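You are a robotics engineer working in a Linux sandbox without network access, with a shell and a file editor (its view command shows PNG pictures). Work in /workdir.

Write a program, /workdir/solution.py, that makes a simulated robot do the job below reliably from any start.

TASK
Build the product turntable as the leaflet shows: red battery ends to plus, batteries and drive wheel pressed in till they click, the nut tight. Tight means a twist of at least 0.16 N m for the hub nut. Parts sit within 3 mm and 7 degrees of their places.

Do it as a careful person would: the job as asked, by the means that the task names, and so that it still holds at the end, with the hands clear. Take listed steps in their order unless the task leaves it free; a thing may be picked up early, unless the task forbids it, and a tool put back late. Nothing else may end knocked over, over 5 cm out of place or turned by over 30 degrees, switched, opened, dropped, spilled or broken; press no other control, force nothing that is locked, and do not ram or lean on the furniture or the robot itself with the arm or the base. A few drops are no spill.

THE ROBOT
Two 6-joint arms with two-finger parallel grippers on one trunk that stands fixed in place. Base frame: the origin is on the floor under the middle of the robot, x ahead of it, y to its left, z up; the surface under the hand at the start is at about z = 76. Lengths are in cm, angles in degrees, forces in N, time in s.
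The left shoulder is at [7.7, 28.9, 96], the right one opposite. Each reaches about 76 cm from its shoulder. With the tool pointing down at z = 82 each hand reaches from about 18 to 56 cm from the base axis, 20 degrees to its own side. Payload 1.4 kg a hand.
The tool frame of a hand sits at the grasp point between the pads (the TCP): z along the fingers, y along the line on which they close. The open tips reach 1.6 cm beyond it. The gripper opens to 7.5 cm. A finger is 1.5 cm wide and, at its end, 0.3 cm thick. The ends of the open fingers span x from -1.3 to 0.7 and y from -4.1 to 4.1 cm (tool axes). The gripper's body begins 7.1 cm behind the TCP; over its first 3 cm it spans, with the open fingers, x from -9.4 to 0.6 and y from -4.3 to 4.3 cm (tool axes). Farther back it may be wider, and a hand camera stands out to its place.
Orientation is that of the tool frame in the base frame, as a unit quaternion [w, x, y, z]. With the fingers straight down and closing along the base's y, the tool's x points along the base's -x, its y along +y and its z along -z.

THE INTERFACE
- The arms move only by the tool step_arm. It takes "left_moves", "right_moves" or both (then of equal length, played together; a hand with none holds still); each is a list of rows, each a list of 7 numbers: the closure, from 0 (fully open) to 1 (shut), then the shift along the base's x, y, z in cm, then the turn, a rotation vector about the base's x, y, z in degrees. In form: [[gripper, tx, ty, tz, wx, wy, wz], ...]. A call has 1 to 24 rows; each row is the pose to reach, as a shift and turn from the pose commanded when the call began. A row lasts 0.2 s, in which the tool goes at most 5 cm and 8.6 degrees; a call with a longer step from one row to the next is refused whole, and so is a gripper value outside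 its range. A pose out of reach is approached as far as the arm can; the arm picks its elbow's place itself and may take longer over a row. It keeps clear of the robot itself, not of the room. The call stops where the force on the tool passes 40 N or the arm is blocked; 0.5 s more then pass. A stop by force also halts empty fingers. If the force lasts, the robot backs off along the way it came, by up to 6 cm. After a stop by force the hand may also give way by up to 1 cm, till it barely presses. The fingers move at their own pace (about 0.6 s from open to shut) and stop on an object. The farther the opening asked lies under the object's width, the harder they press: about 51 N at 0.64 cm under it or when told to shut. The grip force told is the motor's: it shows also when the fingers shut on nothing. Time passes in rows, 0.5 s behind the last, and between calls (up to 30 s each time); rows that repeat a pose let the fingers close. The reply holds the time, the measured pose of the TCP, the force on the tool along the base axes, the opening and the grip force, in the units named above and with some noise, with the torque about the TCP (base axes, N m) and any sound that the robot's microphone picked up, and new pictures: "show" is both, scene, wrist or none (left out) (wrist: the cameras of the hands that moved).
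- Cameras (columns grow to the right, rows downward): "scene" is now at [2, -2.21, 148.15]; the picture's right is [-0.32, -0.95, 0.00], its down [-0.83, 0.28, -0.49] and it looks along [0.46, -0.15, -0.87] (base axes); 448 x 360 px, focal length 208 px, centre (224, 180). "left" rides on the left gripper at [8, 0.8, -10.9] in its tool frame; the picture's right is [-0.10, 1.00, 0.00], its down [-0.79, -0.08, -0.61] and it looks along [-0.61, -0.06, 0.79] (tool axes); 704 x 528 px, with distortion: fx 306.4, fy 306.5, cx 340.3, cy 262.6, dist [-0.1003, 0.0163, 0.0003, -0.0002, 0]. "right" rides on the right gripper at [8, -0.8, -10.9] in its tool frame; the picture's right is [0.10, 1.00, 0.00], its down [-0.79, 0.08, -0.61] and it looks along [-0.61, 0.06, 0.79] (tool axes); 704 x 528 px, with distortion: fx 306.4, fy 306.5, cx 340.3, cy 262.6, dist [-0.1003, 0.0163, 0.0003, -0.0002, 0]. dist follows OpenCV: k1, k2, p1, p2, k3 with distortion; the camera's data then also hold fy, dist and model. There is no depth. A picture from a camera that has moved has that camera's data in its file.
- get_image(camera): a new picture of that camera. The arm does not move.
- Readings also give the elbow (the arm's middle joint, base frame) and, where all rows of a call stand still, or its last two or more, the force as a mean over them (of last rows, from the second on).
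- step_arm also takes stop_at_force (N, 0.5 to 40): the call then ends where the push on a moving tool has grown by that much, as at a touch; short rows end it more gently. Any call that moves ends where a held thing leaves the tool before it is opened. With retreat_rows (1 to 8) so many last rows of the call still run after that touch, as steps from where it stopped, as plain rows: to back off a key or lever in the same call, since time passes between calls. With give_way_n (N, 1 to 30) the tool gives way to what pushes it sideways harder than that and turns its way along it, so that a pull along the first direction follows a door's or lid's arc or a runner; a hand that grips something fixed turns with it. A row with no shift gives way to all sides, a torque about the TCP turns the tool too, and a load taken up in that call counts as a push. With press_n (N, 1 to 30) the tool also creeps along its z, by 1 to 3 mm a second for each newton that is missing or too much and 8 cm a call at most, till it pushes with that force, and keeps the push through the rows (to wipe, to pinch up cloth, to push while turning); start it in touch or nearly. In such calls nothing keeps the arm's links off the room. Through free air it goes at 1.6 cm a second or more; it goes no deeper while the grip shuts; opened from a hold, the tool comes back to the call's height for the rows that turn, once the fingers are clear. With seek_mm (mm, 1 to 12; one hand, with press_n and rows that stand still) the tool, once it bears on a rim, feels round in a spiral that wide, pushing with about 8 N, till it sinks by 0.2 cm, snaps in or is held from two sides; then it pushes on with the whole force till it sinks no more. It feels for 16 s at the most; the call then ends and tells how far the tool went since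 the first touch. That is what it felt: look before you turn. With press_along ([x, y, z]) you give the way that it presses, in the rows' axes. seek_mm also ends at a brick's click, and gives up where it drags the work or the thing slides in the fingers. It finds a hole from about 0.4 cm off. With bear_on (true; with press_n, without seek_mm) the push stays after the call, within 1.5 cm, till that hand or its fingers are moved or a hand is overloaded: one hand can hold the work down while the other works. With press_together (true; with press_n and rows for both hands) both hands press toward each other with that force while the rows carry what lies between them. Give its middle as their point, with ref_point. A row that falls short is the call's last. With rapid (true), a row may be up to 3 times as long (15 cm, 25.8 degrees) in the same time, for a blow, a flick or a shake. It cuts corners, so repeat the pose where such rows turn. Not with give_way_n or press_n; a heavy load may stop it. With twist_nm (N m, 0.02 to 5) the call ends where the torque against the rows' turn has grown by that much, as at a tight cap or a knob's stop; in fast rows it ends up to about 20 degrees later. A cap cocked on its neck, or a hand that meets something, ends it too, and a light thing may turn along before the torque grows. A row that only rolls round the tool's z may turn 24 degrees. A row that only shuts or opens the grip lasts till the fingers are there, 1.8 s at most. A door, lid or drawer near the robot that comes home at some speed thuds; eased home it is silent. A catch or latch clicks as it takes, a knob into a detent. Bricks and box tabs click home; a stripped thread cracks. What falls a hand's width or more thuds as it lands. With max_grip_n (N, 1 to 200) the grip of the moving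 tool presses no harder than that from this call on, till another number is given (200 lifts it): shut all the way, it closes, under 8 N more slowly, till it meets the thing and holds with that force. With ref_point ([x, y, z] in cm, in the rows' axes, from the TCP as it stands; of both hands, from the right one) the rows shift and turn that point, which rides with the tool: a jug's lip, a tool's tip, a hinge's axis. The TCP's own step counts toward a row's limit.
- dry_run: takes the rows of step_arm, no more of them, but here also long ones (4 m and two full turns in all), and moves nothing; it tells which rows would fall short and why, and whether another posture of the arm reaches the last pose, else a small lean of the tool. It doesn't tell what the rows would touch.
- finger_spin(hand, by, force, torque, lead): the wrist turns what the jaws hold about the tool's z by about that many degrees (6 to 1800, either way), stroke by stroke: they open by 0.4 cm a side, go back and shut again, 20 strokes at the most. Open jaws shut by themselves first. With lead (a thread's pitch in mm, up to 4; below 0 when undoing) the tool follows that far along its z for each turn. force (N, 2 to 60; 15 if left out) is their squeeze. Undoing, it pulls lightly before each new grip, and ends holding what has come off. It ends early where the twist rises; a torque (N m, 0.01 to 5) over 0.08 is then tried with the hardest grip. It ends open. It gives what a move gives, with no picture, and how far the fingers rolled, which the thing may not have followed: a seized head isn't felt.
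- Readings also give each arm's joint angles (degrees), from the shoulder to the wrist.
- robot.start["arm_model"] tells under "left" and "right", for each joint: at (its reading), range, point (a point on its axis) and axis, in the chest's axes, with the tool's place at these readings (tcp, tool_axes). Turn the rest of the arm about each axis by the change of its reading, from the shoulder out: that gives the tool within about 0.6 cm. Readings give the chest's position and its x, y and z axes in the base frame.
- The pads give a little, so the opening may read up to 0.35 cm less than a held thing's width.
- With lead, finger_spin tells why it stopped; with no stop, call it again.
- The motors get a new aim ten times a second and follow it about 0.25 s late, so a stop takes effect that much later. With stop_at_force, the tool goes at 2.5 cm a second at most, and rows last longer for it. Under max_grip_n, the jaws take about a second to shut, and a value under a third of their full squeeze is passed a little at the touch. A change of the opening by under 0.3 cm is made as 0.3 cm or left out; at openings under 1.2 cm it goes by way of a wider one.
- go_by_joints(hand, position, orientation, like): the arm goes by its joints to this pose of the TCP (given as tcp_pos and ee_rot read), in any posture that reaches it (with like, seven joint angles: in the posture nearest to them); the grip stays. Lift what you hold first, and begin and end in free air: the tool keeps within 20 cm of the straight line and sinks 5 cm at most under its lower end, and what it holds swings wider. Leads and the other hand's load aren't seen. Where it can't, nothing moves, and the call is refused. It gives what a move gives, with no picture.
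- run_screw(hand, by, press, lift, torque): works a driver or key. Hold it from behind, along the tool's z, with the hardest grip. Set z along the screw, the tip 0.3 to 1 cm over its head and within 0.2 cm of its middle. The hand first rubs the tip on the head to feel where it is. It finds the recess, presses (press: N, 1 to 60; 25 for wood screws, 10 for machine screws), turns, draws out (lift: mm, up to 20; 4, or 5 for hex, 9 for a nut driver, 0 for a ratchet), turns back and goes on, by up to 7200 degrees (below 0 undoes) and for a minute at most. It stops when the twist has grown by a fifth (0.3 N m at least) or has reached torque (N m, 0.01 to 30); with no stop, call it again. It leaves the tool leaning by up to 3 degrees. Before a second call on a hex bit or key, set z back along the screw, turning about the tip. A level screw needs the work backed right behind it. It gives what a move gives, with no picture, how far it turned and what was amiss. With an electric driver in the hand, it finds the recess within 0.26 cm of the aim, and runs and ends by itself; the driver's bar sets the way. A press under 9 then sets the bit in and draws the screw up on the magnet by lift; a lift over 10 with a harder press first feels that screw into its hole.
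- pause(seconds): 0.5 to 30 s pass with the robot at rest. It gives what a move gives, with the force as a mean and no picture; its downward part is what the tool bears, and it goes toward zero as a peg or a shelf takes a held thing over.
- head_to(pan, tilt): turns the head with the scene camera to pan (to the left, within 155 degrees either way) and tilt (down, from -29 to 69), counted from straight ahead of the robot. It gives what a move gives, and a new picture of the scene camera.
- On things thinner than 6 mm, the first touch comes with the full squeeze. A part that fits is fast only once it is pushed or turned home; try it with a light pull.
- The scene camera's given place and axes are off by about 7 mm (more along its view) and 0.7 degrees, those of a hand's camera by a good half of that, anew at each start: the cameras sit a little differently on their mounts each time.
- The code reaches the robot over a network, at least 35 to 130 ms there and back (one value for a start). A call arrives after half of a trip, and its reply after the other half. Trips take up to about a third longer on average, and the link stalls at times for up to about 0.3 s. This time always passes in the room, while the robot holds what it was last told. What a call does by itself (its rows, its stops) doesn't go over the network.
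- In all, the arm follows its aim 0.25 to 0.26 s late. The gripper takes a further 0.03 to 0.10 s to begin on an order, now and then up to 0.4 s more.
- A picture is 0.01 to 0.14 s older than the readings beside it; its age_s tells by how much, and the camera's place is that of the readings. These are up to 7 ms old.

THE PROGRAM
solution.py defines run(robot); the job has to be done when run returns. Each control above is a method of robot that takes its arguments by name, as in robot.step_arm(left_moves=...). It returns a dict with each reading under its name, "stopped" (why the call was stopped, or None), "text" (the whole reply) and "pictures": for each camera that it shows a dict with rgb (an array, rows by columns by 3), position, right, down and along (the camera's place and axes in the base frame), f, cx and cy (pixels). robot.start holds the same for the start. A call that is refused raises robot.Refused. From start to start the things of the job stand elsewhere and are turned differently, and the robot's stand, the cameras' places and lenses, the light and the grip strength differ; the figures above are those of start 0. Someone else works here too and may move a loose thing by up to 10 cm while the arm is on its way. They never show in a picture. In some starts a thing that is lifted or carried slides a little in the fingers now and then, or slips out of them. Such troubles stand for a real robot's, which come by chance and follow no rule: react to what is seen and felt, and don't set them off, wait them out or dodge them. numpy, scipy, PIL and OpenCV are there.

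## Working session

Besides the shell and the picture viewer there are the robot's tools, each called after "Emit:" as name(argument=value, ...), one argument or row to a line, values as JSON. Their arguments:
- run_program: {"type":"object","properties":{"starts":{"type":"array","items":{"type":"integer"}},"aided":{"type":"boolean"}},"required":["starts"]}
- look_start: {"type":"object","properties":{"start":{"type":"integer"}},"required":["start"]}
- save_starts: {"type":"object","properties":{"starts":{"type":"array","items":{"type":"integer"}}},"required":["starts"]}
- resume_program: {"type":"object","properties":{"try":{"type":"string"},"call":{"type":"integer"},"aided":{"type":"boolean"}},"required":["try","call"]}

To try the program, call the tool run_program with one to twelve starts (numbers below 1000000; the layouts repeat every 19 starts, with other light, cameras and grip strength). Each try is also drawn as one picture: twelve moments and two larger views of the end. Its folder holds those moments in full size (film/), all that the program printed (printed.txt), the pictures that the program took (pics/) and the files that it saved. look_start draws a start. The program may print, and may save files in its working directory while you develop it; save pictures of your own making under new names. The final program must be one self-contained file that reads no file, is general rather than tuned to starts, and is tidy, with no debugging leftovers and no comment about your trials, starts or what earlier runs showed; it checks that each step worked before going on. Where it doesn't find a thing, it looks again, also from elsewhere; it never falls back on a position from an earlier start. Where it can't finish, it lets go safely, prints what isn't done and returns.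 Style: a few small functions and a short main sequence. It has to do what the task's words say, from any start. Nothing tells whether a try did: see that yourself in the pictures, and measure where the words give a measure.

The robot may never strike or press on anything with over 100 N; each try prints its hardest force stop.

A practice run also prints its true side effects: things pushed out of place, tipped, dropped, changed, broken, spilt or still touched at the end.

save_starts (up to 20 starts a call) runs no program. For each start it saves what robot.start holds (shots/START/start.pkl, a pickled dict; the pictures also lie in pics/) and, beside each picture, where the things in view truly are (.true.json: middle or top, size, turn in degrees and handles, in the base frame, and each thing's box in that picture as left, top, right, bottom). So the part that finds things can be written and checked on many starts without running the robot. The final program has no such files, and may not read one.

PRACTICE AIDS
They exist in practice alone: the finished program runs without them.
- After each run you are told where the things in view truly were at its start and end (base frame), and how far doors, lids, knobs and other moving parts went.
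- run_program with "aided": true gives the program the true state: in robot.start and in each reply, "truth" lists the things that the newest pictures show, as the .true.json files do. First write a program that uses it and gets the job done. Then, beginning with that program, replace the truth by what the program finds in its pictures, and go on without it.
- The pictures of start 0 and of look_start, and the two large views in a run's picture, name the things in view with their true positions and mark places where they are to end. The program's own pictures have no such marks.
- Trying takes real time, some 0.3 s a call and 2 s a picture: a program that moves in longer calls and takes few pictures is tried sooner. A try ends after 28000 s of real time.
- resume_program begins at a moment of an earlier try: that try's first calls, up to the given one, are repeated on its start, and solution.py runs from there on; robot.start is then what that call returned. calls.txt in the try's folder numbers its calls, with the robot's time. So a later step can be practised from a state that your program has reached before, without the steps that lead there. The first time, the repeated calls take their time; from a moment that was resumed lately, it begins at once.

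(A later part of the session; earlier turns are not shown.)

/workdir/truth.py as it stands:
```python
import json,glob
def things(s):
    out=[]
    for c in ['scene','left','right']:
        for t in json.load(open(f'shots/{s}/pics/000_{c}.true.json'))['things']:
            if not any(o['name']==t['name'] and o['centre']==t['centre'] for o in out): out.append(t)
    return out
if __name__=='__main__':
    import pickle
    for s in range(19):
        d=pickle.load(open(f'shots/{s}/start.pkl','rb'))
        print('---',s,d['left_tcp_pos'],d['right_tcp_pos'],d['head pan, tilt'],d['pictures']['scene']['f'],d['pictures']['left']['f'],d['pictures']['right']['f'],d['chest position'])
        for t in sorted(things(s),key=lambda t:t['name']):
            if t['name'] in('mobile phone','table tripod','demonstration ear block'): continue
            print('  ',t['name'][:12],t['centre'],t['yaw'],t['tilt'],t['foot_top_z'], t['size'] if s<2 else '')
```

```bash
cd /workdir && sed -i "s/t\['yaw'\],t\['tilt'\]/t.get('yaw'),t.get('tilt')/; s/t\['foot_top_z'\]/t.get('foot_top_z')/" truth.py && python3 truth.py | sed -n '/--- 6/,$p' | grep -v -e birch; grep -h -o '"name": "[^"]*"' shots/*/pics/*.true.json | sort | uniq -c
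```

```text
--- 6 [25.28, 47.73, 102.46] [27.33, -44.94, 101.01] [-1.7, 52.0] 200.6 306.4 306.4 [-0.01, 0.01, 96.0]
   battery [34.6, -7.3, 77.5] 88.0 0 [76.8, 78.2] 
   battery [47.3, -12.9, 77.5] -3.0 0 [76.8, 78.2] 
   camera head [65.3, -59.6, 114.6] None None None 
   camera swive [65.6, -58.5, 114.3] None None None 
   drive wheel [43.9, 21.4, 77.3] -85.0 0 [76.8, 77.9] 
   hub nut [58.2, 24.8, 77.5] -24.0 0 [76.8, 78.3] 
   motor [59.1, 18.4, 78.4] -172.0 0 [76.8, 80.1] 
   platter [43.4, -26.8, 78.2] 97.0 0 [76.8, 79.7] 
   plinth [60.5, -13.7, 78.9] 132.0 0 [76.8, 81.1] 
   pocket camer [65.0, -60.1, 109.4] -112.0 0 [105.4, 113.5] 
   roller [60.3, 12.0, 77.8] -47.0 0 [76.8, 78.8] 
   roller [45.7, 11.0, 78.5] 68.0 22 [77.1, 79.8] 
   roller [49.3, 13.1, 78.6] -113.0 0 [77.6, 79.6] 
   turntable ba [45.4, -1.7, 80.7] -85.0 0 [76.8, 84.7] 
--- 7 [31.36, 11.23, 98.97] [30.39, -13.67, 98.96] [-21.1, 62.0] 179.3 306.4 306.4 [-0.0, -0.0, 96.0]
   battery [50.8, -12.8, 77.5] -64.0 0 [76.8, 78.2] 
   battery [44.5, 0.5, 78.3] 13.0 1 [77.6, 79.1] 
   drive wheel [36.0, 11.3, 77.3] -90.0 0 [76.8, 77.9] 
   hub nut [23.8, -9.7, 77.5] -16.0 0 [76.8, 78.3] 
   motor [50.8, 11.6, 78.4] -14.0 0 [76.8, 80.1] 
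   platter [47.1, -36.0, 78.2] 169.0 0 [76.8, 79.7] 
   plinth [47.5, -21.8, 78.9] -90.0 0 [76.8, 81.1] 
   ribbed parts [36.5, 3.2, 77.2] -90.0 0 [76.8, 77.6] 
   roller [23.3, -1.0, 77.8] 17.0 0 [76.8, 78.8] 
   roller [30.1, 11.6, 77.8] -156.0 0 [76.8, 78.8] 
   roller [40.7, 4.3, 78.6] 40.0 0 [77.6, 79.6] 
   turntable ba [35.5, -11.8, 80.7] -90.0 0 [76.8, 84.7] 
   turntable le [72.0, 2.3, 89.3] -104.0 0 [76.0, 102.5] 
--- 8 [25.82, 47.1, 98.71] [26.71, -45.23, 98.8] [-12.2, 56.0] 229.1 306.4 306.4 [-0.01, 0.01, 96.01]
   battery [62.4, -5.8, 77.4] -168.0 17 [75.9, 78.8] 
   battery [53.2, 0.1, 77.5] 16.0 0 [76.8, 78.2] 
   drive wheel [50.0, 16.4, 77.3] 172.0 0 [76.8, 77.9] 
   hub nut [61.6, 8.2, 77.5] -37.0 0 [76.8, 78.3] 
   motor [41.7, 17.8, 78.4] -94.0 0 [76.8, 80.1] 
   platter [38.8, -30.9, 78.2] 22.0 0 [76.8, 79.7] 
   plinth [31.1, -12.5, 78.6] 98.0 12 [75.9, 81.4] 
   pocket camer [65.0, -65.1, 109.4] -112.0 0 [105.4, 113.5] 
   roller [56.2, -12.8, 77.8] -75.0 0 [76.8, 78.8] 
   roller [41.1, 15.5, 77.8] 1.0 90 [76.8, 78.8] 
   roller [47.0, 10.2, 78.4] -83.0 42 [77.0, 79.8] 
   turntable ba [45.4, -7.4, 80.7] -90.0 0 [76.8, 84.7] 
--- 9 [33.12, 22.03, 98.99] [26.0, -8.66, 101.42] [-7.2, 60.0] 211.6 306.4 306.4 [0.01, 0.01, 95.99]
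   battery [56.1, 17.1, 77.5] -49.0 0 [76.8, 78.2] 
   battery [34.2, 8.3, 77.5] 6.0 158 [76.6, 78.4] 
   drive wheel [42.8, 22.6, 77.3] -175.0 0 [76.8, 77.9] 
   hub nut [55.8, 7.3, 77.5] -120.0 0 [76.8, 78.3] 
   motor [52.6, 24.8, 78.4] -92.0 0 [76.8, 80.1] 
   platter [44.3, -25.0, 78.2] 15.0 0 [76.8, 79.7] 
   plinth [57.9, -5.5, 78.9] -129.0 0 [76.8, 81.1] 
   ribbed parts [41.7, 14.8, 77.2] -84.0 0 [76.8, 77.6] 
   roller [28.5, 21.1, 77.8] -59.0 0 [76.8, 78.8] 
   roller [39.8, 17.1, 78.4] -130.0 0 [77.4, 79.4] 
   roller [42.4, 12.6, 78.5] -117.0 2 [77.5, 79.5] 
   turntable ba [36.4, -0.7, 80.7] -174.0 0 [76.8, 84.7] 
--- 10 [23.97, 48.89, 102.13] [26.55, -6.82, 98.88] [-10.9, 51.9] 212.8 306.4 306.4 [-0.01, 0.01, 96.01]
   battery [38.5, 2.2, 77.3] 19.0 15 [75.9, 78.6] 
   battery [66.6, 4.0, 77.5] 31.0 0 [76.8, 78.2] 
   drive wheel [50.8, 25.9, 77.3] -86.0 0 [76.8, 77.9] 
   hub nut [37.9, 9.4, 76.9] 70.0 10 [75.8, 78.0] 
   motor [46.3, 31.5, 77.2] 2.0 90 [75.8, 78.7] 
   platter [46.5, -23.6, 78.2] -43.0 6 [75.8, 80.6] 
   plinth [66.7, -9.6, 78.9] -8.0 0 [76.8, 81.1] 
   ribbed parts [51.9, 17.8, 77.2] -86.0 0 [76.8, 77.6] 
   roller [51.2, 13.2, 77.7] -17.0 90 [76.8, 78.6] 
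   roller [55.6, 24.5, 77.8] -50.0 0 [76.8, 78.8] 
   turntable ba [51.8, 2.8, 80.7] -86.0 0 [76.8, 84.7] 
--- 11 [27.22, 28.6, 98.81] [26.93, -3.87, 98.97] [7.3, 62.0] 173.6 306.4 306.4 [-0.01, 0.0, 95.99]
   battery [42.2, 27.4, 77.5] 134.0 0 [76.8, 78.2] 
   battery [49.1, 23.0, 77.5] 173.0 0 [76.8, 78.2] 
   drive wheel [36.2, 25.3, 77.3] -91.0 0 [76.8, 77.9] 
   hub nut [53.1, 17.7, 76.9] 71.0 9 [75.8, 77.9] 
   motor [20.0, 27.3, 77.2] -93.0 90 [75.5, 79.0] 
   platter [41.4, -21.0, 78.2] 0.0 0 [76.8, 79.7] 
   plinth [53.4, 7.0, 78.7] -50.0 12 [75.7, 81.6] 
   ribbed parts [36.6, 17.2, 77.2] -91.0 0 [76.8, 77.6] 
   roller [23.1, 7.4, 77.8] -165.0 0 [76.8, 78.8] 
   roller [31.0, 16.9, 78.6] -160.0 18 [77.2, 79.9] 
   roller [30.5, 24.8, 77.8] -22.0 0 [76.8, 78.8] 
   turntable ba [35.3, 2.2, 80.7] -91.0 0 [76.8, 84.7] 
--- 12 [25.26, 10.24, 102.8] [30.8, -14.35, 99.3] [-21.7, 65.4] 186.4 306.4 306.4 [0.02, 0.02, 96.0]
   battery [49.9, 9.1, 77.5] 2.0 0 [76.8, 78.2] 
   battery [49.2, 1.8, 77.5] 98.0 0 [76.8, 78.2] 
   drive wheel [39.2, 12.6, 77.3] 167.0 0 [76.8, 77.9] 
   hub nut [22.5, 19.0, 76.7] 60.0 0 [76.0, 77.5] 
   motor [22.6, -1.0, 78.4] -61.0 0 [76.8, 80.1] 
   platter [40.6, -35.4, 78.2] -141.0 0 [76.8, 79.7] 
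   plinth [51.6, -12.2, 78.8] 117.0 16 [75.7, 81.9] 
   ribbed parts [35.8, 6.3, 77.2] -91.0 0 [76.8, 77.6] 
   roller [23.1, 3.6, 77.8] 18.0 0 [76.8, 78.8] 
   roller [36.1, 4.0, 78.5] -29.0 11 [77.3, 79.7] 
   roller [28.8, 12.3, 77.7] 163.0 90 [76.8, 78.6] 
   turntable ba [34.4, -8.7, 80.7] -91.0 0 [76.8, 84.7] 
   turntable le [69.3, -5.9, 89.3] -83.0 0 [76.0, 102.5] 
--- 13 [33.17, 21.91, 98.9] [26.81, -6.38, 98.94] [-4.1, 58.6] 175.7 306.4 306.4 [-0.01, -0.0, 96.0]
   battery [60.9, 9.9, 77.5] 81.0 0 [76.8, 78.2] 
   battery [62.9, 15.7, 77.3] 1.0 15 [76.0, 78.6] 
   drive wheel [44.1, 22.2, 77.3] -110.0 0 [76.8, 77.9] 
   hub nut [53.2, 22.9, 77.5] -102.0 0 [76.8, 78.3] 
   motor [39.3, 27.0, 77.2] 2.0 90 [75.8, 78.7] 
   platter [38.7, -24.4, 78.2] 25.0 0 [76.8, 79.7] 
   plinth [61.9, -1.2, 78.9] -126.0 0 [76.8, 81.1] 
   ribbed parts [46.5, 13.2, 77.2] -90.0 0 [76.8, 77.6] 
   roller [35.3, 19.3, 77.8] -57.0 0 [76.8, 78.8] 
   roller [47.1, 11.5, 78.5] 57.0 8 [77.4, 79.6] 
   roller [46.9, 15.8, 78.5] -52.0 19 [77.1, 79.8] 
   turntable ba [45.5, -1.8, 80.7] -90.0 0 [76.8, 84.7] 
--- 14 [31.76, 11.23, 98.97] [28.64, -17.16, 98.89] [-14.9, 60.1] 205.4 306.4 306.4 [0.01, 0.01, 95.98]
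   battery [55.0, 3.1, 77.5] -178.0 0 [76.8, 78.2] 
   battery [28.4, 5.8, 77.5] -72.0 0 [76.8, 78.2] 
   drive wheel [40.7, 13.3, 77.3] -90.0 0 [76.8, 77.9] 
   hub nut [56.0, -6.1, 77.5] -140.0 0 [76.8, 78.3] 
   motor [28.5, -17.1, 78.4] 98.0 0 [76.8, 80.1] 
   platter [54.8, -30.2, 78.2] 180.0 0 [76.8, 79.7] 
   plinth [58.0, -14.7, 78.7] -43.0 14 [75.7, 81.7] 
   ribbed parts [41.2, 5.2, 77.2] -90.0 0 [76.8, 77.6] 
   roller [28.5, -9.3, 77.8] -94.0 0 [76.8, 78.8] 
   roller [38.2, 4.5, 78.6] 55.0 0 [77.6, 79.6] 
   roller [43.8, 4.0, 78.4] -147.0 90 [77.4, 79.4] 
   turntable ba [40.2, -9.8, 80.7] -90.0 0 [76.8, 84.7] 
--- 15 [27.12, 44.52, 98.69] [29.83, -14.59, 98.87] [-29.0, 64.9] 208.2 306.4 306.4 [-0.01, -0.01, 96.0]
   battery [48.4, 5.5, 77.9] 160.0 11 [76.8, 79.1] 
   battery [47.5, -7.7, 77.5] -64.0 0 [76.8, 78.2] 
   drive wheel [31.9, 12.1, 77.3] -78.0 0 [76.8, 77.9] 
   hub nut [46.9, 11.4, 77.5] -77.0 0 [76.8, 78.3] 
   motor [25.8, 9.7, 78.4] -122.0 0 [76.8, 80.1] 
   platter [27.6, -38.2, 78.1] 173.0 5 [75.6, 80.6] 
   plinth [50.7, -16.7, 78.9] -179.0 0 [76.8, 81.1] 
   ribbed parts [36.5, 3.2, 77.2] -90.0 0 [76.8, 77.6] 
   roller [27.1, 0.3, 78.6] 6.0 0 [77.6, 79.6] 
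   roller [31.7, 9.3, 77.7] 129.0 90 [76.8, 78.6] 
   roller [37.0, 3.2, 78.4] -90.0 0 [77.4, 79.4] 
   turntable ba [35.5, -11.8, 80.7] -90.0 0 [76.8, 84.7] 
   turntable le [66.2, -14.8, 89.3] -86.0 0 [76.0, 102.5] 
--- 16 [30.07, 30.29, 98.83] [27.35, -2.18, 99.07] [-2.1, 63.0] 215.0 306.4 306.4 [-0.0, -0.0, 96.01]
   battery [47.1, 4.4, 77.5] -163.0 0 [76.8, 78.2] 
   battery [22.4, 28.2, 77.5] -170.0 0 [76.8, 78.2] 
   drive wheel [35.4, 25.8, 77.3] -91.0 0 [76.8, 77.9] 
   hub nut [42.7, 26.7, 77.5] -174.0 0 [76.8, 78.3] 
   motor [50.9, 24.5, 78.4] -101.0 0 [76.8, 80.1] 
   platter [39.5, -24.4, 78.2] 114.0 0 [76.8, 79.7] 
   plinth [47.2, -2.4, 78.9] -179.0 0 [76.8, 81.1] 
   ribbed parts [35.8, 17.7, 77.2] -91.0 0 [76.8, 77.6] 
   roller [48.4, 19.2, 77.8] -179.0 0 [76.8, 78.8] 
   roller [29.5, 12.0, 77.7] -93.0 90 [76.8, 78.6] 
   roller [36.1, 15.0, 78.5] 136.0 31 [77.0, 80.0] 
   turntable ba [34.5, 2.7, 80.7] -91.0 0 [76.8, 84.7] 
   turntable le [69.2, 16.1, 89.3] -79.0 0 [76.0, 102.5] 
--- 17 [25.2, 47.49, 98.77] [30.84, -12.57, 98.9] [-0.3, 60.7] 220.2 306.4 306.4 [-0.0, -0.0, 96.01]
   battery [36.9, 6.5, 77.2] -173.0 14 [75.9, 78.5] 
   battery [57.7, 19.8, 77.3] -73.0 15 [75.9, 78.7] 
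   drive wheel [48.2, 17.5, 77.3] 2.0 0 [76.8, 77.9] 
   hub nut [38.3, 0.1, 77.5] 112.0 0 [76.8, 78.3] 
   motor [44.0, 16.3, 78.4] -90.0 0 [76.8, 80.1] 
   platter [45.7, -27.2, 78.2] 179.0 0 [76.8, 79.7] 
   plinth [66.0, -12.4, 78.9] -47.0 0 [76.8, 81.1] 
   ribbed parts [51.5, 8.2, 77.2] -90.0 0 [76.8, 77.6] 
   roller [39.7, 15.7, 77.8] -14.0 0 [76.8, 78.8] 
   roller [56.2, 10.5, 78.6] 158.0 0 [77.6, 79.6] 
   roller [47.0, 15.5, 77.8] -44.0 135 [76.4, 79.2] 
   turntable ba [50.5, -6.8, 80.7] -90.0 0 [76.8, 84.7] 
--- 18 [28.18, 43.5, 98.73] [27.84, -18.39, 103.38] [-22.3, 62.7] 197.6 306.4 306.4 [-0.01, 0.01, 96.0]
   battery [33.1, 11.8, 77.5] 112.0 0 [76.8, 78.2] 
   battery [54.9, -14.2, 77.5] -129.0 0 [76.8, 78.2] 
   drive wheel [39.0, 12.1, 77.3] 1.0 0 [76.8, 77.9] 
   hub nut [56.6, 14.8, 77.1] 105.0 40 [75.3, 78.9] 
   motor [26.7, 13.0, 78.0] 123.0 26 [75.7, 80.2] 
   platter [34.6, -35.1, 78.2] 35.0 0 [76.8, 79.7] 
   plinth [52.8, -27.3, 78.9] -53.0 0 [76.8, 81.1] 
   ribbed parts [41.5, 3.2, 77.2] -90.0 0 [76.8, 77.6] 
   roller [59.3, 2.2, 77.0] 91.0 90 [76.0, 78.0] 
   roller [36.2, -3.1, 77.8] -171.0 157 [76.5, 79.1] 
   roller [39.5, 8.6, 77.7] -178.0 90 [76.8, 78.6] 
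   turntable ba [40.5, -11.8, 80.7] -90.0 0 [76.8, 84.7] 
    111 "name": "battery"
     51 "name": "birch work board"
      3 "name": "camera head"
      3 "name": "camera swivel arm"
     33 "name": "demonstration ear block"
     57 "name": "drive wheel"
     57 "name": "hub nut"
      9 "name": "mobile phone"
     57 "name": "motor"
     57 "name": "platter"
     57 "name": "plinth"
      6 "name": "pocket camera"
     51 "name": "ribbed parts board"
    168 "name": "roller"
      9 "name": "table tripod"
     57 "name": "turntable base"
     15 "name": "turntable leaflet"
```

View /workdir/runs/002_start6/pics/000_scene.png

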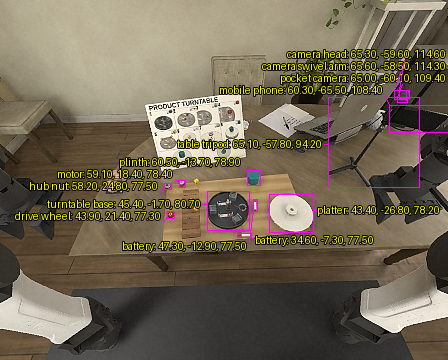

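```bash
cd /workdir && cat > lib0.py <<'E'
import numpy as np, cv2, pickle, time
from scipy.spatial.transform import Rotation as Rot
DOWN=np.diag([-1.,1.,-1.])
def rq(q): return Rot.from_quat([q[1],q[2],q[3],q[0]]).as_matrix()
def qr(R):
    q=Rot.from_matrix(R).as_quat(); return [q[3],q[0],q[1],q[2]]
def rv(v): return Rot.from_rotvec(np.radians(v)).as_matrix()
def vr(R): return np.degrees(Rot.from_matrix(R).as_rotvec())
def down(yaw=0,pitch=0): return rv([0,0,yaw])@rv([0,pitch,0])@DOWN
LOG=[]
class Arm:
    def __init__(s,robot,side):
        s.r=robot; s.side=side; s.last=robot.start; s.g=0.
        s.cp,s.cR=s.p.copy(),s.R.copy()
    @property
    def p(s): return np.array(s.last[s.side+'_tcp_pos'],float)
    @property
    def R(s): return rq(s.last[s.side+'_ee_rot'])
    @property
    def F(s): return np.array(s.last[s.side+'_ft_force'],float)
    @property
    def w(s): return s.last[s.side+'_width']
    def rows(s,rows,**k):
        s.last=s.r.step_arm(**{s.side+'_moves':[[float(x) for x in r] for r in rows]},**k)
        return s.last
    def move(s,p=None,R=None,g=None,step=3.,hold=0,**k):
        p=s.cp if p is None else np.array(p,float); R=s.cR if R is None else R
        if g is not None: s.g=g
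        d=p-s.cp; w=vr(R@s.cR.T)
        n=max(1,int(np.ceil(max(np.linalg.norm(d)/step,np.linalg.norm(w)/8.))))
        m=int(np.ceil((n+hold)/24)); n=int(np.ceil(n/m))
        for j in range(m):
            rows=[[s.g,*(d/m*(i+1)/n),*(w/m*(i+1)/n)] for i in range(n)]
            if j==m-1: rows+= [rows[-1]]*min(hold,24-n)
            o=s.rows(rows,**k)
            if o['stopped']:
                print('STOP',o['stopped']); s.cp,s.cR=s.p.copy(),s.R.copy(); return o
        s.cp,s.cR=p.copy(),R.copy()
        return o
    def snap(s,name):
        o=s.r.get_image(camera=s.side)
        pic=o['pictures'][s.side]
        pickle.dump(o,open(name+'.pkl','wb'))
        cv2.imwrite(name+'.png',pic['rgb'][:,:,::-1])
        return o
    def cam_at(s,target,dist,yaw,tilt):
        "tool pose with the camera looking at target; tilt = view angle from the vertical"
        R=down(yaw,37.6-tilt)
        sg=1 if s.side=='left' else -1
        al=R@np.array([-.61,-.06*sg,.79])
        return np.array(target)-al*dist-R@np.array([8,.8*sg,-10.9]),R
E
cat > ex.py <<'E'
def run(robot):
    L,Rr=Arm(robot,'left'),Arm(robot,'right')
    print(robot.start.get('truth'))
    import os; print(os.getcwd())
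    o=L.move([40,15,102],down(0,0)); print(o['text'])
    o=L.snap('a0'); print(o['text']); print(o.keys()); print(o.get('truth'))
    L.move([48,14,102],down(0,-10)); L.snap('a1')
    L.move([55,14,98],down(0,-10)); L.snap('a2')
    L.move([55,3,98],down(0,-10)); L.snap('a3')
    L.move([45,3,102],down(0,0))
    B=np.array([45.4,-1.7,78.5])
    for i,(yaw,tilt,d) in enumerate([(0,0,24),(0,15,24),(0,37,24),(-45,37,24),(-90,37,24),(-90,10,22),(45,37,24),(0,55,24)]):
        p,R=L.cam_at(B,d,yaw,tilt)
        o=L.move(p,R,hold=2); print(p,o['text']); L.snap(f'b{i}')
E
cat lib0.py ex.py > solution.py
```

```text
(no output)
```

Emit:
run_program(
  starts=[6],
  aided=true,
)

```text
start 6: the program ran to its end; ended at 25 s after 25 calls; force stops 0; side effects: none; picture: runs/003_start6/film.png
truly, at the start (base frame, cm): turntable base middle [45.4, -1.7, 80.7], turned -85.0 degrees; roller middle [60.3, 12.0, 77.8], turned -47.0 degrees; roller middle [45.7, 11.0, 78.5], turned 68.0 degrees; roller middle [49.3, 13.1, 78.6], turned -113.0 degrees; motor middle [59.1, 18.4, 78.4], turned -172.0 degrees; platter middle [43.4, -26.8, 78.2], turned 97.0 degrees; plinth middle [60.5, -13.7, 78.9], turned 132.0 degrees; battery middle [34.6, -7.3, 77.5], turned 88.0 degrees; battery middle [47.3, -12.9, 77.5], turned -3.0 degrees; drive wheel middle [43.9, 21.4, 77.3], turned -85.0 degrees; hub nut middle [58.2, 24.8, 77.5], turned -24.0 degrees; mobile phone middle [60.3, -65.5, 108.4], turned -112.0 degrees; table tripod middle [65.1, -57.8, 94.2], turned -90.0 degrees; pocket camera middle [65.0, -60.1, 109.4], turned -112.0 degrees; camera swivel arm middle [65.6, -58.5, 114.3], turned to -0.0 degrees (shut -90.0, open 90.0); camera head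 middle [65.3, -59.6, 114.6], turned to -0.0 degrees (shut -45.0, open 45.0)
truly, at the end (base frame, cm): turntable base middle [45.4, -1.7, 80.7], turned -85.0 degrees; roller middle [60.3, 12.0, 77.8], turned -47.0 degrees; roller middle [45.7, 11.0, 78.5], turned 68.0 degrees; roller middle [49.3, 13.1, 78.6], turned -113.0 degrees; motor middle [59.1, 18.4, 78.4], turned -172.0 degrees; platter middle [43.4, -26.8, 78.2], turned 97.0 degrees; plinth middle [60.5, -13.7, 78.9], turned 132.0 degrees; battery middle [34.6, -7.3, 77.5], turned 88.0 degrees; battery middle [47.3, -12.9, 77.5], turned -3.0 degrees; drive wheel middle [43.9, 21.4, 77.3], turned -85.0 degrees; hub nut middle [58.2, 24.8, 77.5], turned -24.0 degrees; ribbed parts board middle [45.1, 13.3, 77.2], turned -85.0 degrees; birch work board middle [47.5, -3.8, 76.4], turned -85.0 degrees; mobile phone middle [60.3, -65.5, 108.4], turned -112.0 degrees; table tripod middle [65.1, -57.8, 94.2], turned -90.0 degrees; pocket camera middle [65.0, -60.1, 109.4], turned -112.0 degrees
truly, parts that move: camera swivel arm turns from -90 (shut) to 90 (open) degrees: -0 at the start, -0 to -0 on the way, -0 at the end; camera head turns from -45 (shut) to 45 (open) degrees: -0 at the start, -0 to -0 on the way, -0 at the end
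7]
left_mean force: [-5.81, 1.53, -2.62]
left_moment: [-0.05, -0.05, -0.01]
left_width: 7.51
left_grip_force: 0.1
left_joint angles: [14.6, 31.1, 0.0, 63.7, 80.5, 74.1, -75.0]
left_elbow: [21.12, 26.09, 118.6]
right_tcp_pos: [27.33, -44.94, 101.01]
right_ee_rot: [-0.001, 0.002, 1.0, -0.009]
right_ft_force: [-0.2, 0.0, -0.1]
right_mean force: [0.13, 0.03, 0.05]
right_moment: [0.01, 0.01, -0.03]
right_width: 7.51
right_grip_force: 0.0
right_joint angles: [-29.6, 5.5, 0.0, 92.0, 82.1, 90.9, -29.4]
right_elbow: [9.91, -32.21, 122.29]
left joints allow a turn about the tool's z of: [40.0, -200.0]
chest position: [-0.01, 0.01, 96.0]
chest axes: [[1.0, 0.0, 0.0], [0.0, 1.0, 0.0], [0.0, 0.0, 1.0]]
head pan, tilt: [-1.7, 52.0]
[40.31220171 -5.88270161 86.62909071] time_s: 22.2
left_tcp_pos: [40.31, 13.12, 97.75]
left_ee_rot: [0.339, -0.358, 0.86, 0.132]
left_ft_force: [-2.0, 2.5, -2.0]
left_mean force: [-2.5, 3.91, -2.04]
left_moment: [-0.05, -0.02, -0.02]
left_width: 7.51
left_grip_force: 0.0
left_joint angles: [38.2, 17.8, 0.0, 87.9, 67.1, 132.2, 80.6]
left_elbow: [13.92, 23.81, 121.09]
right_tcp_pos: [27.33, -44.94, 101.01]
right_ee_rot: [-0.001, 0.002, 1.0, -0.009]
right_ft_force: [-0.1, 0.6, -0.5]
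right_mean force: [0.14, 0.2, -0.26]
right_moment: [-0.03, 0.02, 0.04]
right_width: 7.51
right_grip_force: 0.0
right_joint angles: [-29.6, 5.5, 0.0, 92.0, 82.1, 90.9, -29.4]
right_elbow: [9.91, -32.21, 122.29]
left joints allow a turn about the tool's z of: [210.0, -30.0]
chest position: [-0.01, 0.01, 96.0]
chest axes: [[1.0, 0.0, 0.0], [0.0, 1.0, 0.0], [0.0, 0.0, 1.0]]
head pan, tilt: [-1.7, 52.0]
[36.65357543 -1.06       84.20554619] time_s: 24.6
left_tcp_pos: [36.71, 17.76, 95.14]
left_ee_rot: [0.505, 0.001, 0.863, 0.002]
left_ft_force: [1.2, -2.1, 1.3]
left_mean force: [1.87, -2.81, 1.11]
left_moment: [0.04, 0.04, 0.1]
left_width: 7.51
left_grip_force: 0.1
left_joint angles: [33.8, -20.9, 0.0, 146.4, -1.3, 119.2, 18.1]
left_elbow: [-0.21, 34.12, 120.68]
right_tcp_pos: [27.33, -44.94, 101.01]
right_ee_rot: [-0.001, 0.002, 1.0, -0.009]
right_ft_force: [-0.5, -0.1, 0.6]
right_mean force: [-0.09, -0.02, 0.05]
right_moment: [0.01, 0.0, 0.03]
right_width: 7.51
right_grip_force: 0.0
right_joint angles: [-29.6, 5.5, 0.0, 92.0, 82.1, 90.9, -29.4]
right_elbow: [9.91, -32.21, 122.29]
left joints allow a turn about the tool's z of: [140.0, -100.0]
chest position: [-0.01, 0.01, 96.0]
chest axes: [[1.0, 0.0, 0.0], [0.0, 1.0, 0.0], [0.0, 0.0, 1.0]]
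head pan, tilt: [-1.7, 52.0]
```

```bash
cd /workdir && ls -R runs/003_start6 | head -80; head -c 7000 runs/003_start6/printed.txt; cat runs/003_start6/calls.txt
```

```text
runs/003_start6:
a0.pkl
a0.png
a1.pkl
a1.png
a2.pkl
a2.png
a3.pkl
a3.png
b0.pkl
b0.png
b1.pkl
b1.png
b2.pkl
b2.png
b3.pkl
b3.png
b4.pkl
b4.png
b5.pkl
b5.png
b6.pkl
b6.png
b7.pkl
b7.png
calls.txt
film
film.png
pics
printed.txt
solution.py

runs/003_start6/film:
00_0s.png
01_0s.png
02_5s.png
03_5s.png
04_11s.png
05_11s.png
06_18s.png
07_18s.png
08_25s.png
09_25s.png
10_25s.png
11_25s.png

runs/003_start6/pics:
000_left.json
000_left.png
000_right.json
000_right.png
000_scene.json
000_scene.png
002_left.json
002_left.png
004_left.json
004_left.png
007_left.json
007_left.png
009_left.json
009_left.png
012_left.json
012_left.png
014_left.json
014_left.png
017_left.json
017_left.png
019_left.json
019_left.png
021_left.json
021_left.png
024_left.json
024_left.png
026_left.json
026_left.png
029_left.json
029_left.png
[{'name': 'turntable base', 'centre': [45.4, -1.7, 80.7], 'size': [17.0, 17.0, 7.9], 'yaw': -85.0, 'tilt': 0, 'foot_top_z': [76.8, 84.7]}, {'name': 'roller', 'centre': [60.3, 12.0, 77.8], 'size': [1.8, 2.0, 2.0], 'yaw': -47.0, 'tilt': 0, 'foot_top_z': [76.8, 78.8]}, {'name': 'roller', 'centre': [45.7, 11.0, 78.5], 'size': [1.8, 2.0, 2.0], 'yaw': 68.0, 'tilt': 22, 'foot_top_z': [77.1, 79.8]}, {'name': 'roller', 'centre': [49.3, 13.1, 78.6], 'size': [1.8, 2.0, 2.0], 'yaw': -113.0, 'tilt': 0, 'foot_top_z': [77.6, 79.6]}, {'name': 'motor', 'centre': [59.1, 18.4, 78.4], 'size': [2.5, 2.5, 3.3], 'yaw': -172.0, 'tilt': 0, 'foot_top_z': [76.8, 80.1]}, {'name': 'platter', 'centre': [43.4, -26.8, 78.2], 'size': [17.0, 17.0, 2.9], 'yaw': 97.0, 'tilt': 0, 'foot_top_z': [76.8, 79.7]}, {'name': 'plinth', 'centre':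 [60.5, -13.7, 78.9], 'size': [5.4, 5.4, 4.3], 'yaw': 132.0, 'tilt': 0, 'foot_top_z': [76.8, 81.1]}, {'name': 'battery', 'centre': [34.6, -7.3, 77.5], 'size': [5.0, 1.4, 1.4], 'yaw': 88.0, 'tilt': 0, 'foot_top_z': [76.8, 78.2]}, {'name': 'battery', 'centre': [47.3, -12.9, 77.5], 'size': [5.0, 1.4, 1.4], 'yaw': -3.0, 'tilt': 0, 'foot_top_z': [76.8, 78.2]}, {'name': 'drive wheel', 'centre': [43.9, 21.4, 77.3], 'size': [2.7, 2.7, 1.1], 'yaw': -85.0, 'tilt': 0, 'foot_top_z': [76.8, 77.9]}, {'name': 'hub nut', 'centre': [58.2, 24.8, 77.5], 'size': [3.0, 2.9, 1.5], 'yaw': -24.0, 'tilt': 0, 'foot_top_z': [76.8, 78.3]}, {'name': 'mobile phone', 'centre': [60.3, -65.5, 108.4], 'size': [13.8, 6.7, 0.8], 'yaw': -112.0, 'tilt': 90, 'foot_top_z': [104.6, 112.1]}, {'name': 'table tripod', 'centre': [65.1, -57.8, 94.2], 'size': [16.5, 19.1, 36.7], 'yaw': -90.0, 'tilt': 0, 'foot_top_z': [75.9, 112.6]}, {'name': 'pocket camera', 'centre': [65.0, -60.1, 109.4], 'size': [2.5, 2.0, 8.0], 'yaw': -112.0, 'tilt': 0, 'foot_top_z': [105.4, 113.5]}, {'name': 'camera swivel arm', 'centre': [65.6, -58.5, 114.3], 'handles': [[65.9, -57.9, 114.6]], 'moves': 'turns', 'axis': [0.0, 0.0, 1.0], 'pivot': [65.0, -60.1, 113.1], 'now': -0.0, 'shut_open': [-90.0, 90.0]}, {'name': 'camera head', 'centre': [65.3, -59.6, 114.6], 'moves': 'turns', 'axis': [-0.37, -0.93, 0.0], 'pivot': [65.0, -60.1, 114.6], 'now': -0.0, 'shut_open': [-45.0, 45.0]}]
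/workdir/runs/003_start6
time_s: 2.6
left_tcp_pos: [37.03, 21.41, 101.86]
left_ee_rot: [0.009, 0.001, 1.0, -0.005]
left_ft_force: [0.4, 0.5, -0.3]
left_moment: [0.02, -0.04, -0.02]
left_width: 7.51
left_grip_force: 0.0
left_joint angles: [13.5, 20.7, 0.0, 71.1, 87.2, 89.6, 13.3]
left_elbow: [16.98, 27.39, 120.71]
left hand out of reach, approached as far as the arm can: row 10 (row 10: joint 4 at its end (1 is at the shoulder); short by 1.0 cm and 0.0 degrees)
right_tcp_pos: [27.32, -44.95, 101.0]
right_ee_rot: [-0.001, 0.002, 1.0, -0.009]
right_ft_force: [1.3, -0.5, -1.2]
right_moment: [-0.06, -0.02, -0.03]
right_width: 7.51
right_grip_force: 0.0
right_joint angles: [-29.7, 5.5, 0.0, 92.0, 82.1, 90.9, -29.4]
right_elbow: [9.91, -32.21, 122.29]
left joints allow a turn about the tool's z of: [140.0, -100.0]
chest position: [-0.01, 0.01, 96.0]
chest axes: [[1.0, 0.0, 0.0], [0.0, 1.0, 0.0], [0.0, 0.0, 1.0]]
head pan, tilt: [-1.7, 52.0]
taken
dict_keys(['stopped', 'text', 'taken', 'truth', 'pictures'])
[{'name': 'turntable base', 'centre': [45.4, -1.7, 80.7], 'size': [17.0, 17.0, 7.9], 'yaw': -85.0, 'tilt': 0, 'foot_top_z': [76.8, 84.7]}, {'name': 'roller', 'centre': [60.3, 12.0, 77.8], 'size': [1.8, 2.0, 2.0], 'yaw': -47.0, 'tilt': 0, 'foot_top_z': [76.8, 78.8]}, {'name': 'roller', 'centre': [45.7, 11.0, 78.5], 'size': [1.8, 2.0, 2.0], 'yaw': 68.0, 'tilt': 22, 'foot_top_z': [77.1, 79.8]}, {'name': 'roller', 'centre': [49.3, 13.1, 78.6], 'size': [1.8, 2.0, 2.0], 'yaw': -113.0, 'tilt': 0, 'foot_top_z': [77.6, 79.6]}, {'name': 'motor', 'centre': [59.1, 18.4, 78.4], 'size': [2.5, 2.5, 3.3], 'yaw': -172.0, 'tilt': 0, 'foot_top_z': [76.8, 80.1]}, {'name': 'platter', 'centre': [43.4, -26.8, 78.2], 'size': [17.0, 17.0, 2.9], 'yaw': 97.0, 'tilt': 0, 'foot_top_z': [76.8, 79.7]}, {'name':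 'plinth', 'centre': [60.5, -13.7, 78.9], 'size': [5.4, 5.4, 4.3], 'yaw': 132.0, 'tilt': 0, 'foot_top_z': [76.8, 81.1]}, {'name': 'battery', 'centre': [34.6, -7.3, 77.5], 'size': [5.0, 1.4, 1.4], 'yaw': 88.0, 'tilt': 0, 'foot_top_z': [76.8, 78.2]}, {'name': 'battery', 'centre': [47.3, -12.9, 77.5], 'size': [5.0, 1.4, 1.4], 'yaw': -3.0, 'tilt': 0, 'foot_top_z': [76.8, 78.2]}, {'name': 'drive wheel', 'centre': [43.9, 21.4, 77.3], 'size': [2.7, 2.7, 1.1], 'yaw': -85.0, 'tilt': 0, 'foot_top_z': [76.8, 77.9]}, {'name': 'hub nut', 'centre': [58.2, 24.8, 77.5], 'size': [3.0, 2.9, 1.5], 'yaw': -24.0, 'tilt': 0, 'foot_top_z': [76.8, 78.3]}, {'name': 'ribbed parts board', 'centre': [45.1, 13.3, 77.2], 'size': [7.0, 22.0, 0.8], 'yaw': -85.0, 'tilt': 0, 'foot_top_z': [76.8, 77.6]}, {'name': 'birch work board', 'centre': [47.5, -3.8, 76.4], 'size': [56.0, 29.0, 0.8], 'yaw': -85.0, 'tilt': 0, 'foot_top_z': [76.0, 76.8]}, {'name': 'mobile phone', 'centre': [60.3, -65.5, 108.4], 'size': [13.8, 6.7, 0.8], 'yaw': -112.0, 'tilt': 90, 'foot_top_z': [104.6, 112.1]}, {'name': 'table tripod', 'centre': [65.1, -57.8, 94.2], 'size': [16.5, 19.1, 36.7], 'yaw': -90.0, 'tilt': 0, 'foot_top_z': [75.9, 112.6]}, {'name': 'pocket camera', 'centre': [65.0, -60.1, 109.4], 'size': [2.5, 2.0, 8.0], 'yaw': -112.0, 'tilt': 0, 'foot_top_z': [105.4, 113.5]}]
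[45.05696679 -1.06       88.93721841] time_s: 8.0
left_tcp_pos: [45.72, 17.97, 99.64]
left_ee_rot: [0.066, -0.001, 0.998, -0.003]
left_ft_force: [-7.2, 2.4, -3.8]
left_moment: [0.0, -0.16, 0.0]
left_width: 7.51
left_grip_force: 0.1
left_joint angles: [15.9, 38.7, 0.0, 47.9, 86.1, 91.8, 15.9]
left_elbow: [23.79, 24.89, 116.6]
left hand out of reach, approached as far as the arm can: row 1 (row 1: joint 4 at its end (1 is at the shoulder); short by 2.4 cm and 6.0 degrees)
right_tcp_pos: [27.34, -44.94, 101.0]
right_ee_rot: [-0.001, 0.002, 1.0, -0.009]
right_ft_force: [0.6, 0.6, -0.7]
right_moment: [0.01, -0.01, -0.02]
right_width: 7.51
right_grip_force: 0.1
right_joint angles: [-29.6, 5.5, 0.0, 92.0, 82.1, 90.9, -29.4]
right_elbow: [9.91, -32.21, 122.29]
left joints allow a turn about the tool's z of: [140.0, -100.0]
chest position: [-0.01, 0.01, 96.0]
chest axes: [[1.0, 0.0, 0.0], [0.0, 1.0, 0.0], [0.0, 0.0, 1.0]]
head pan, tilt: [-1.7, 52.0]
[42.36730446 -1.06       88.49279529] time_s: 9.5
left_tcp_pos: [42.53, 17.84, 99.12]
left_ee_rot: [0.174, 0.001, 0.985, -0.004]
left_ft_force: [2.5, -0.5, 1.6]
left_mean force: [3.64, -0.93, 2.12]
left_moment: [0.0, 0.06, -0.06]
left_width: 7.51
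left_grip_force: 0.1
left_joint angles: [19.0, 16.3, 0.0, 83.2, 61.4, 96.1, 17.9]
left_elbow: [14.9, 26.89, 121.3]
right_tcp_pos: [27.33, -44.94, 101.0]
right_ee_rot: [-0.001, 0.002, 1.0, -0.009]
right_ft_force: [0.0, 0.5, 0.0]
right_mean force: [-0.01, 0.36, -0.23]
right_moment: [-0.02, 0.02, 0.01]
right_width: 7.51
right_grip_force: 0.0
right_joint angles: [-29.6, 5.5, 0.0, 92.0, 82.1, 90.9, -29.4]
right_1 2.6 s step_arm
2 2.6 s get_image
3 3.9 s step_arm
4 3.9 s get_image
5 5.1 s step_arm
6 5.2 s get_image
7 6.2 s step_arm
8 6.2 s get_image
9 7.3 s step_arm
10 8.0 s step_arm
11 8.1 s get_image
12 9.5 s step_arm
13 9.6 s get_image
14 11.2 s step_arm
15 11.2 s get_image
16 13.4 s step_arm
17 13.5 s get_image
18 15.7 s step_arm
19 15.7 s get_image
20 17.5 s step_arm
21 17.6 s get_image
22 22.2 s step_arm
23 22.2 s get_image
24 24.6 s step_arm
25 24.7 s get_image
```

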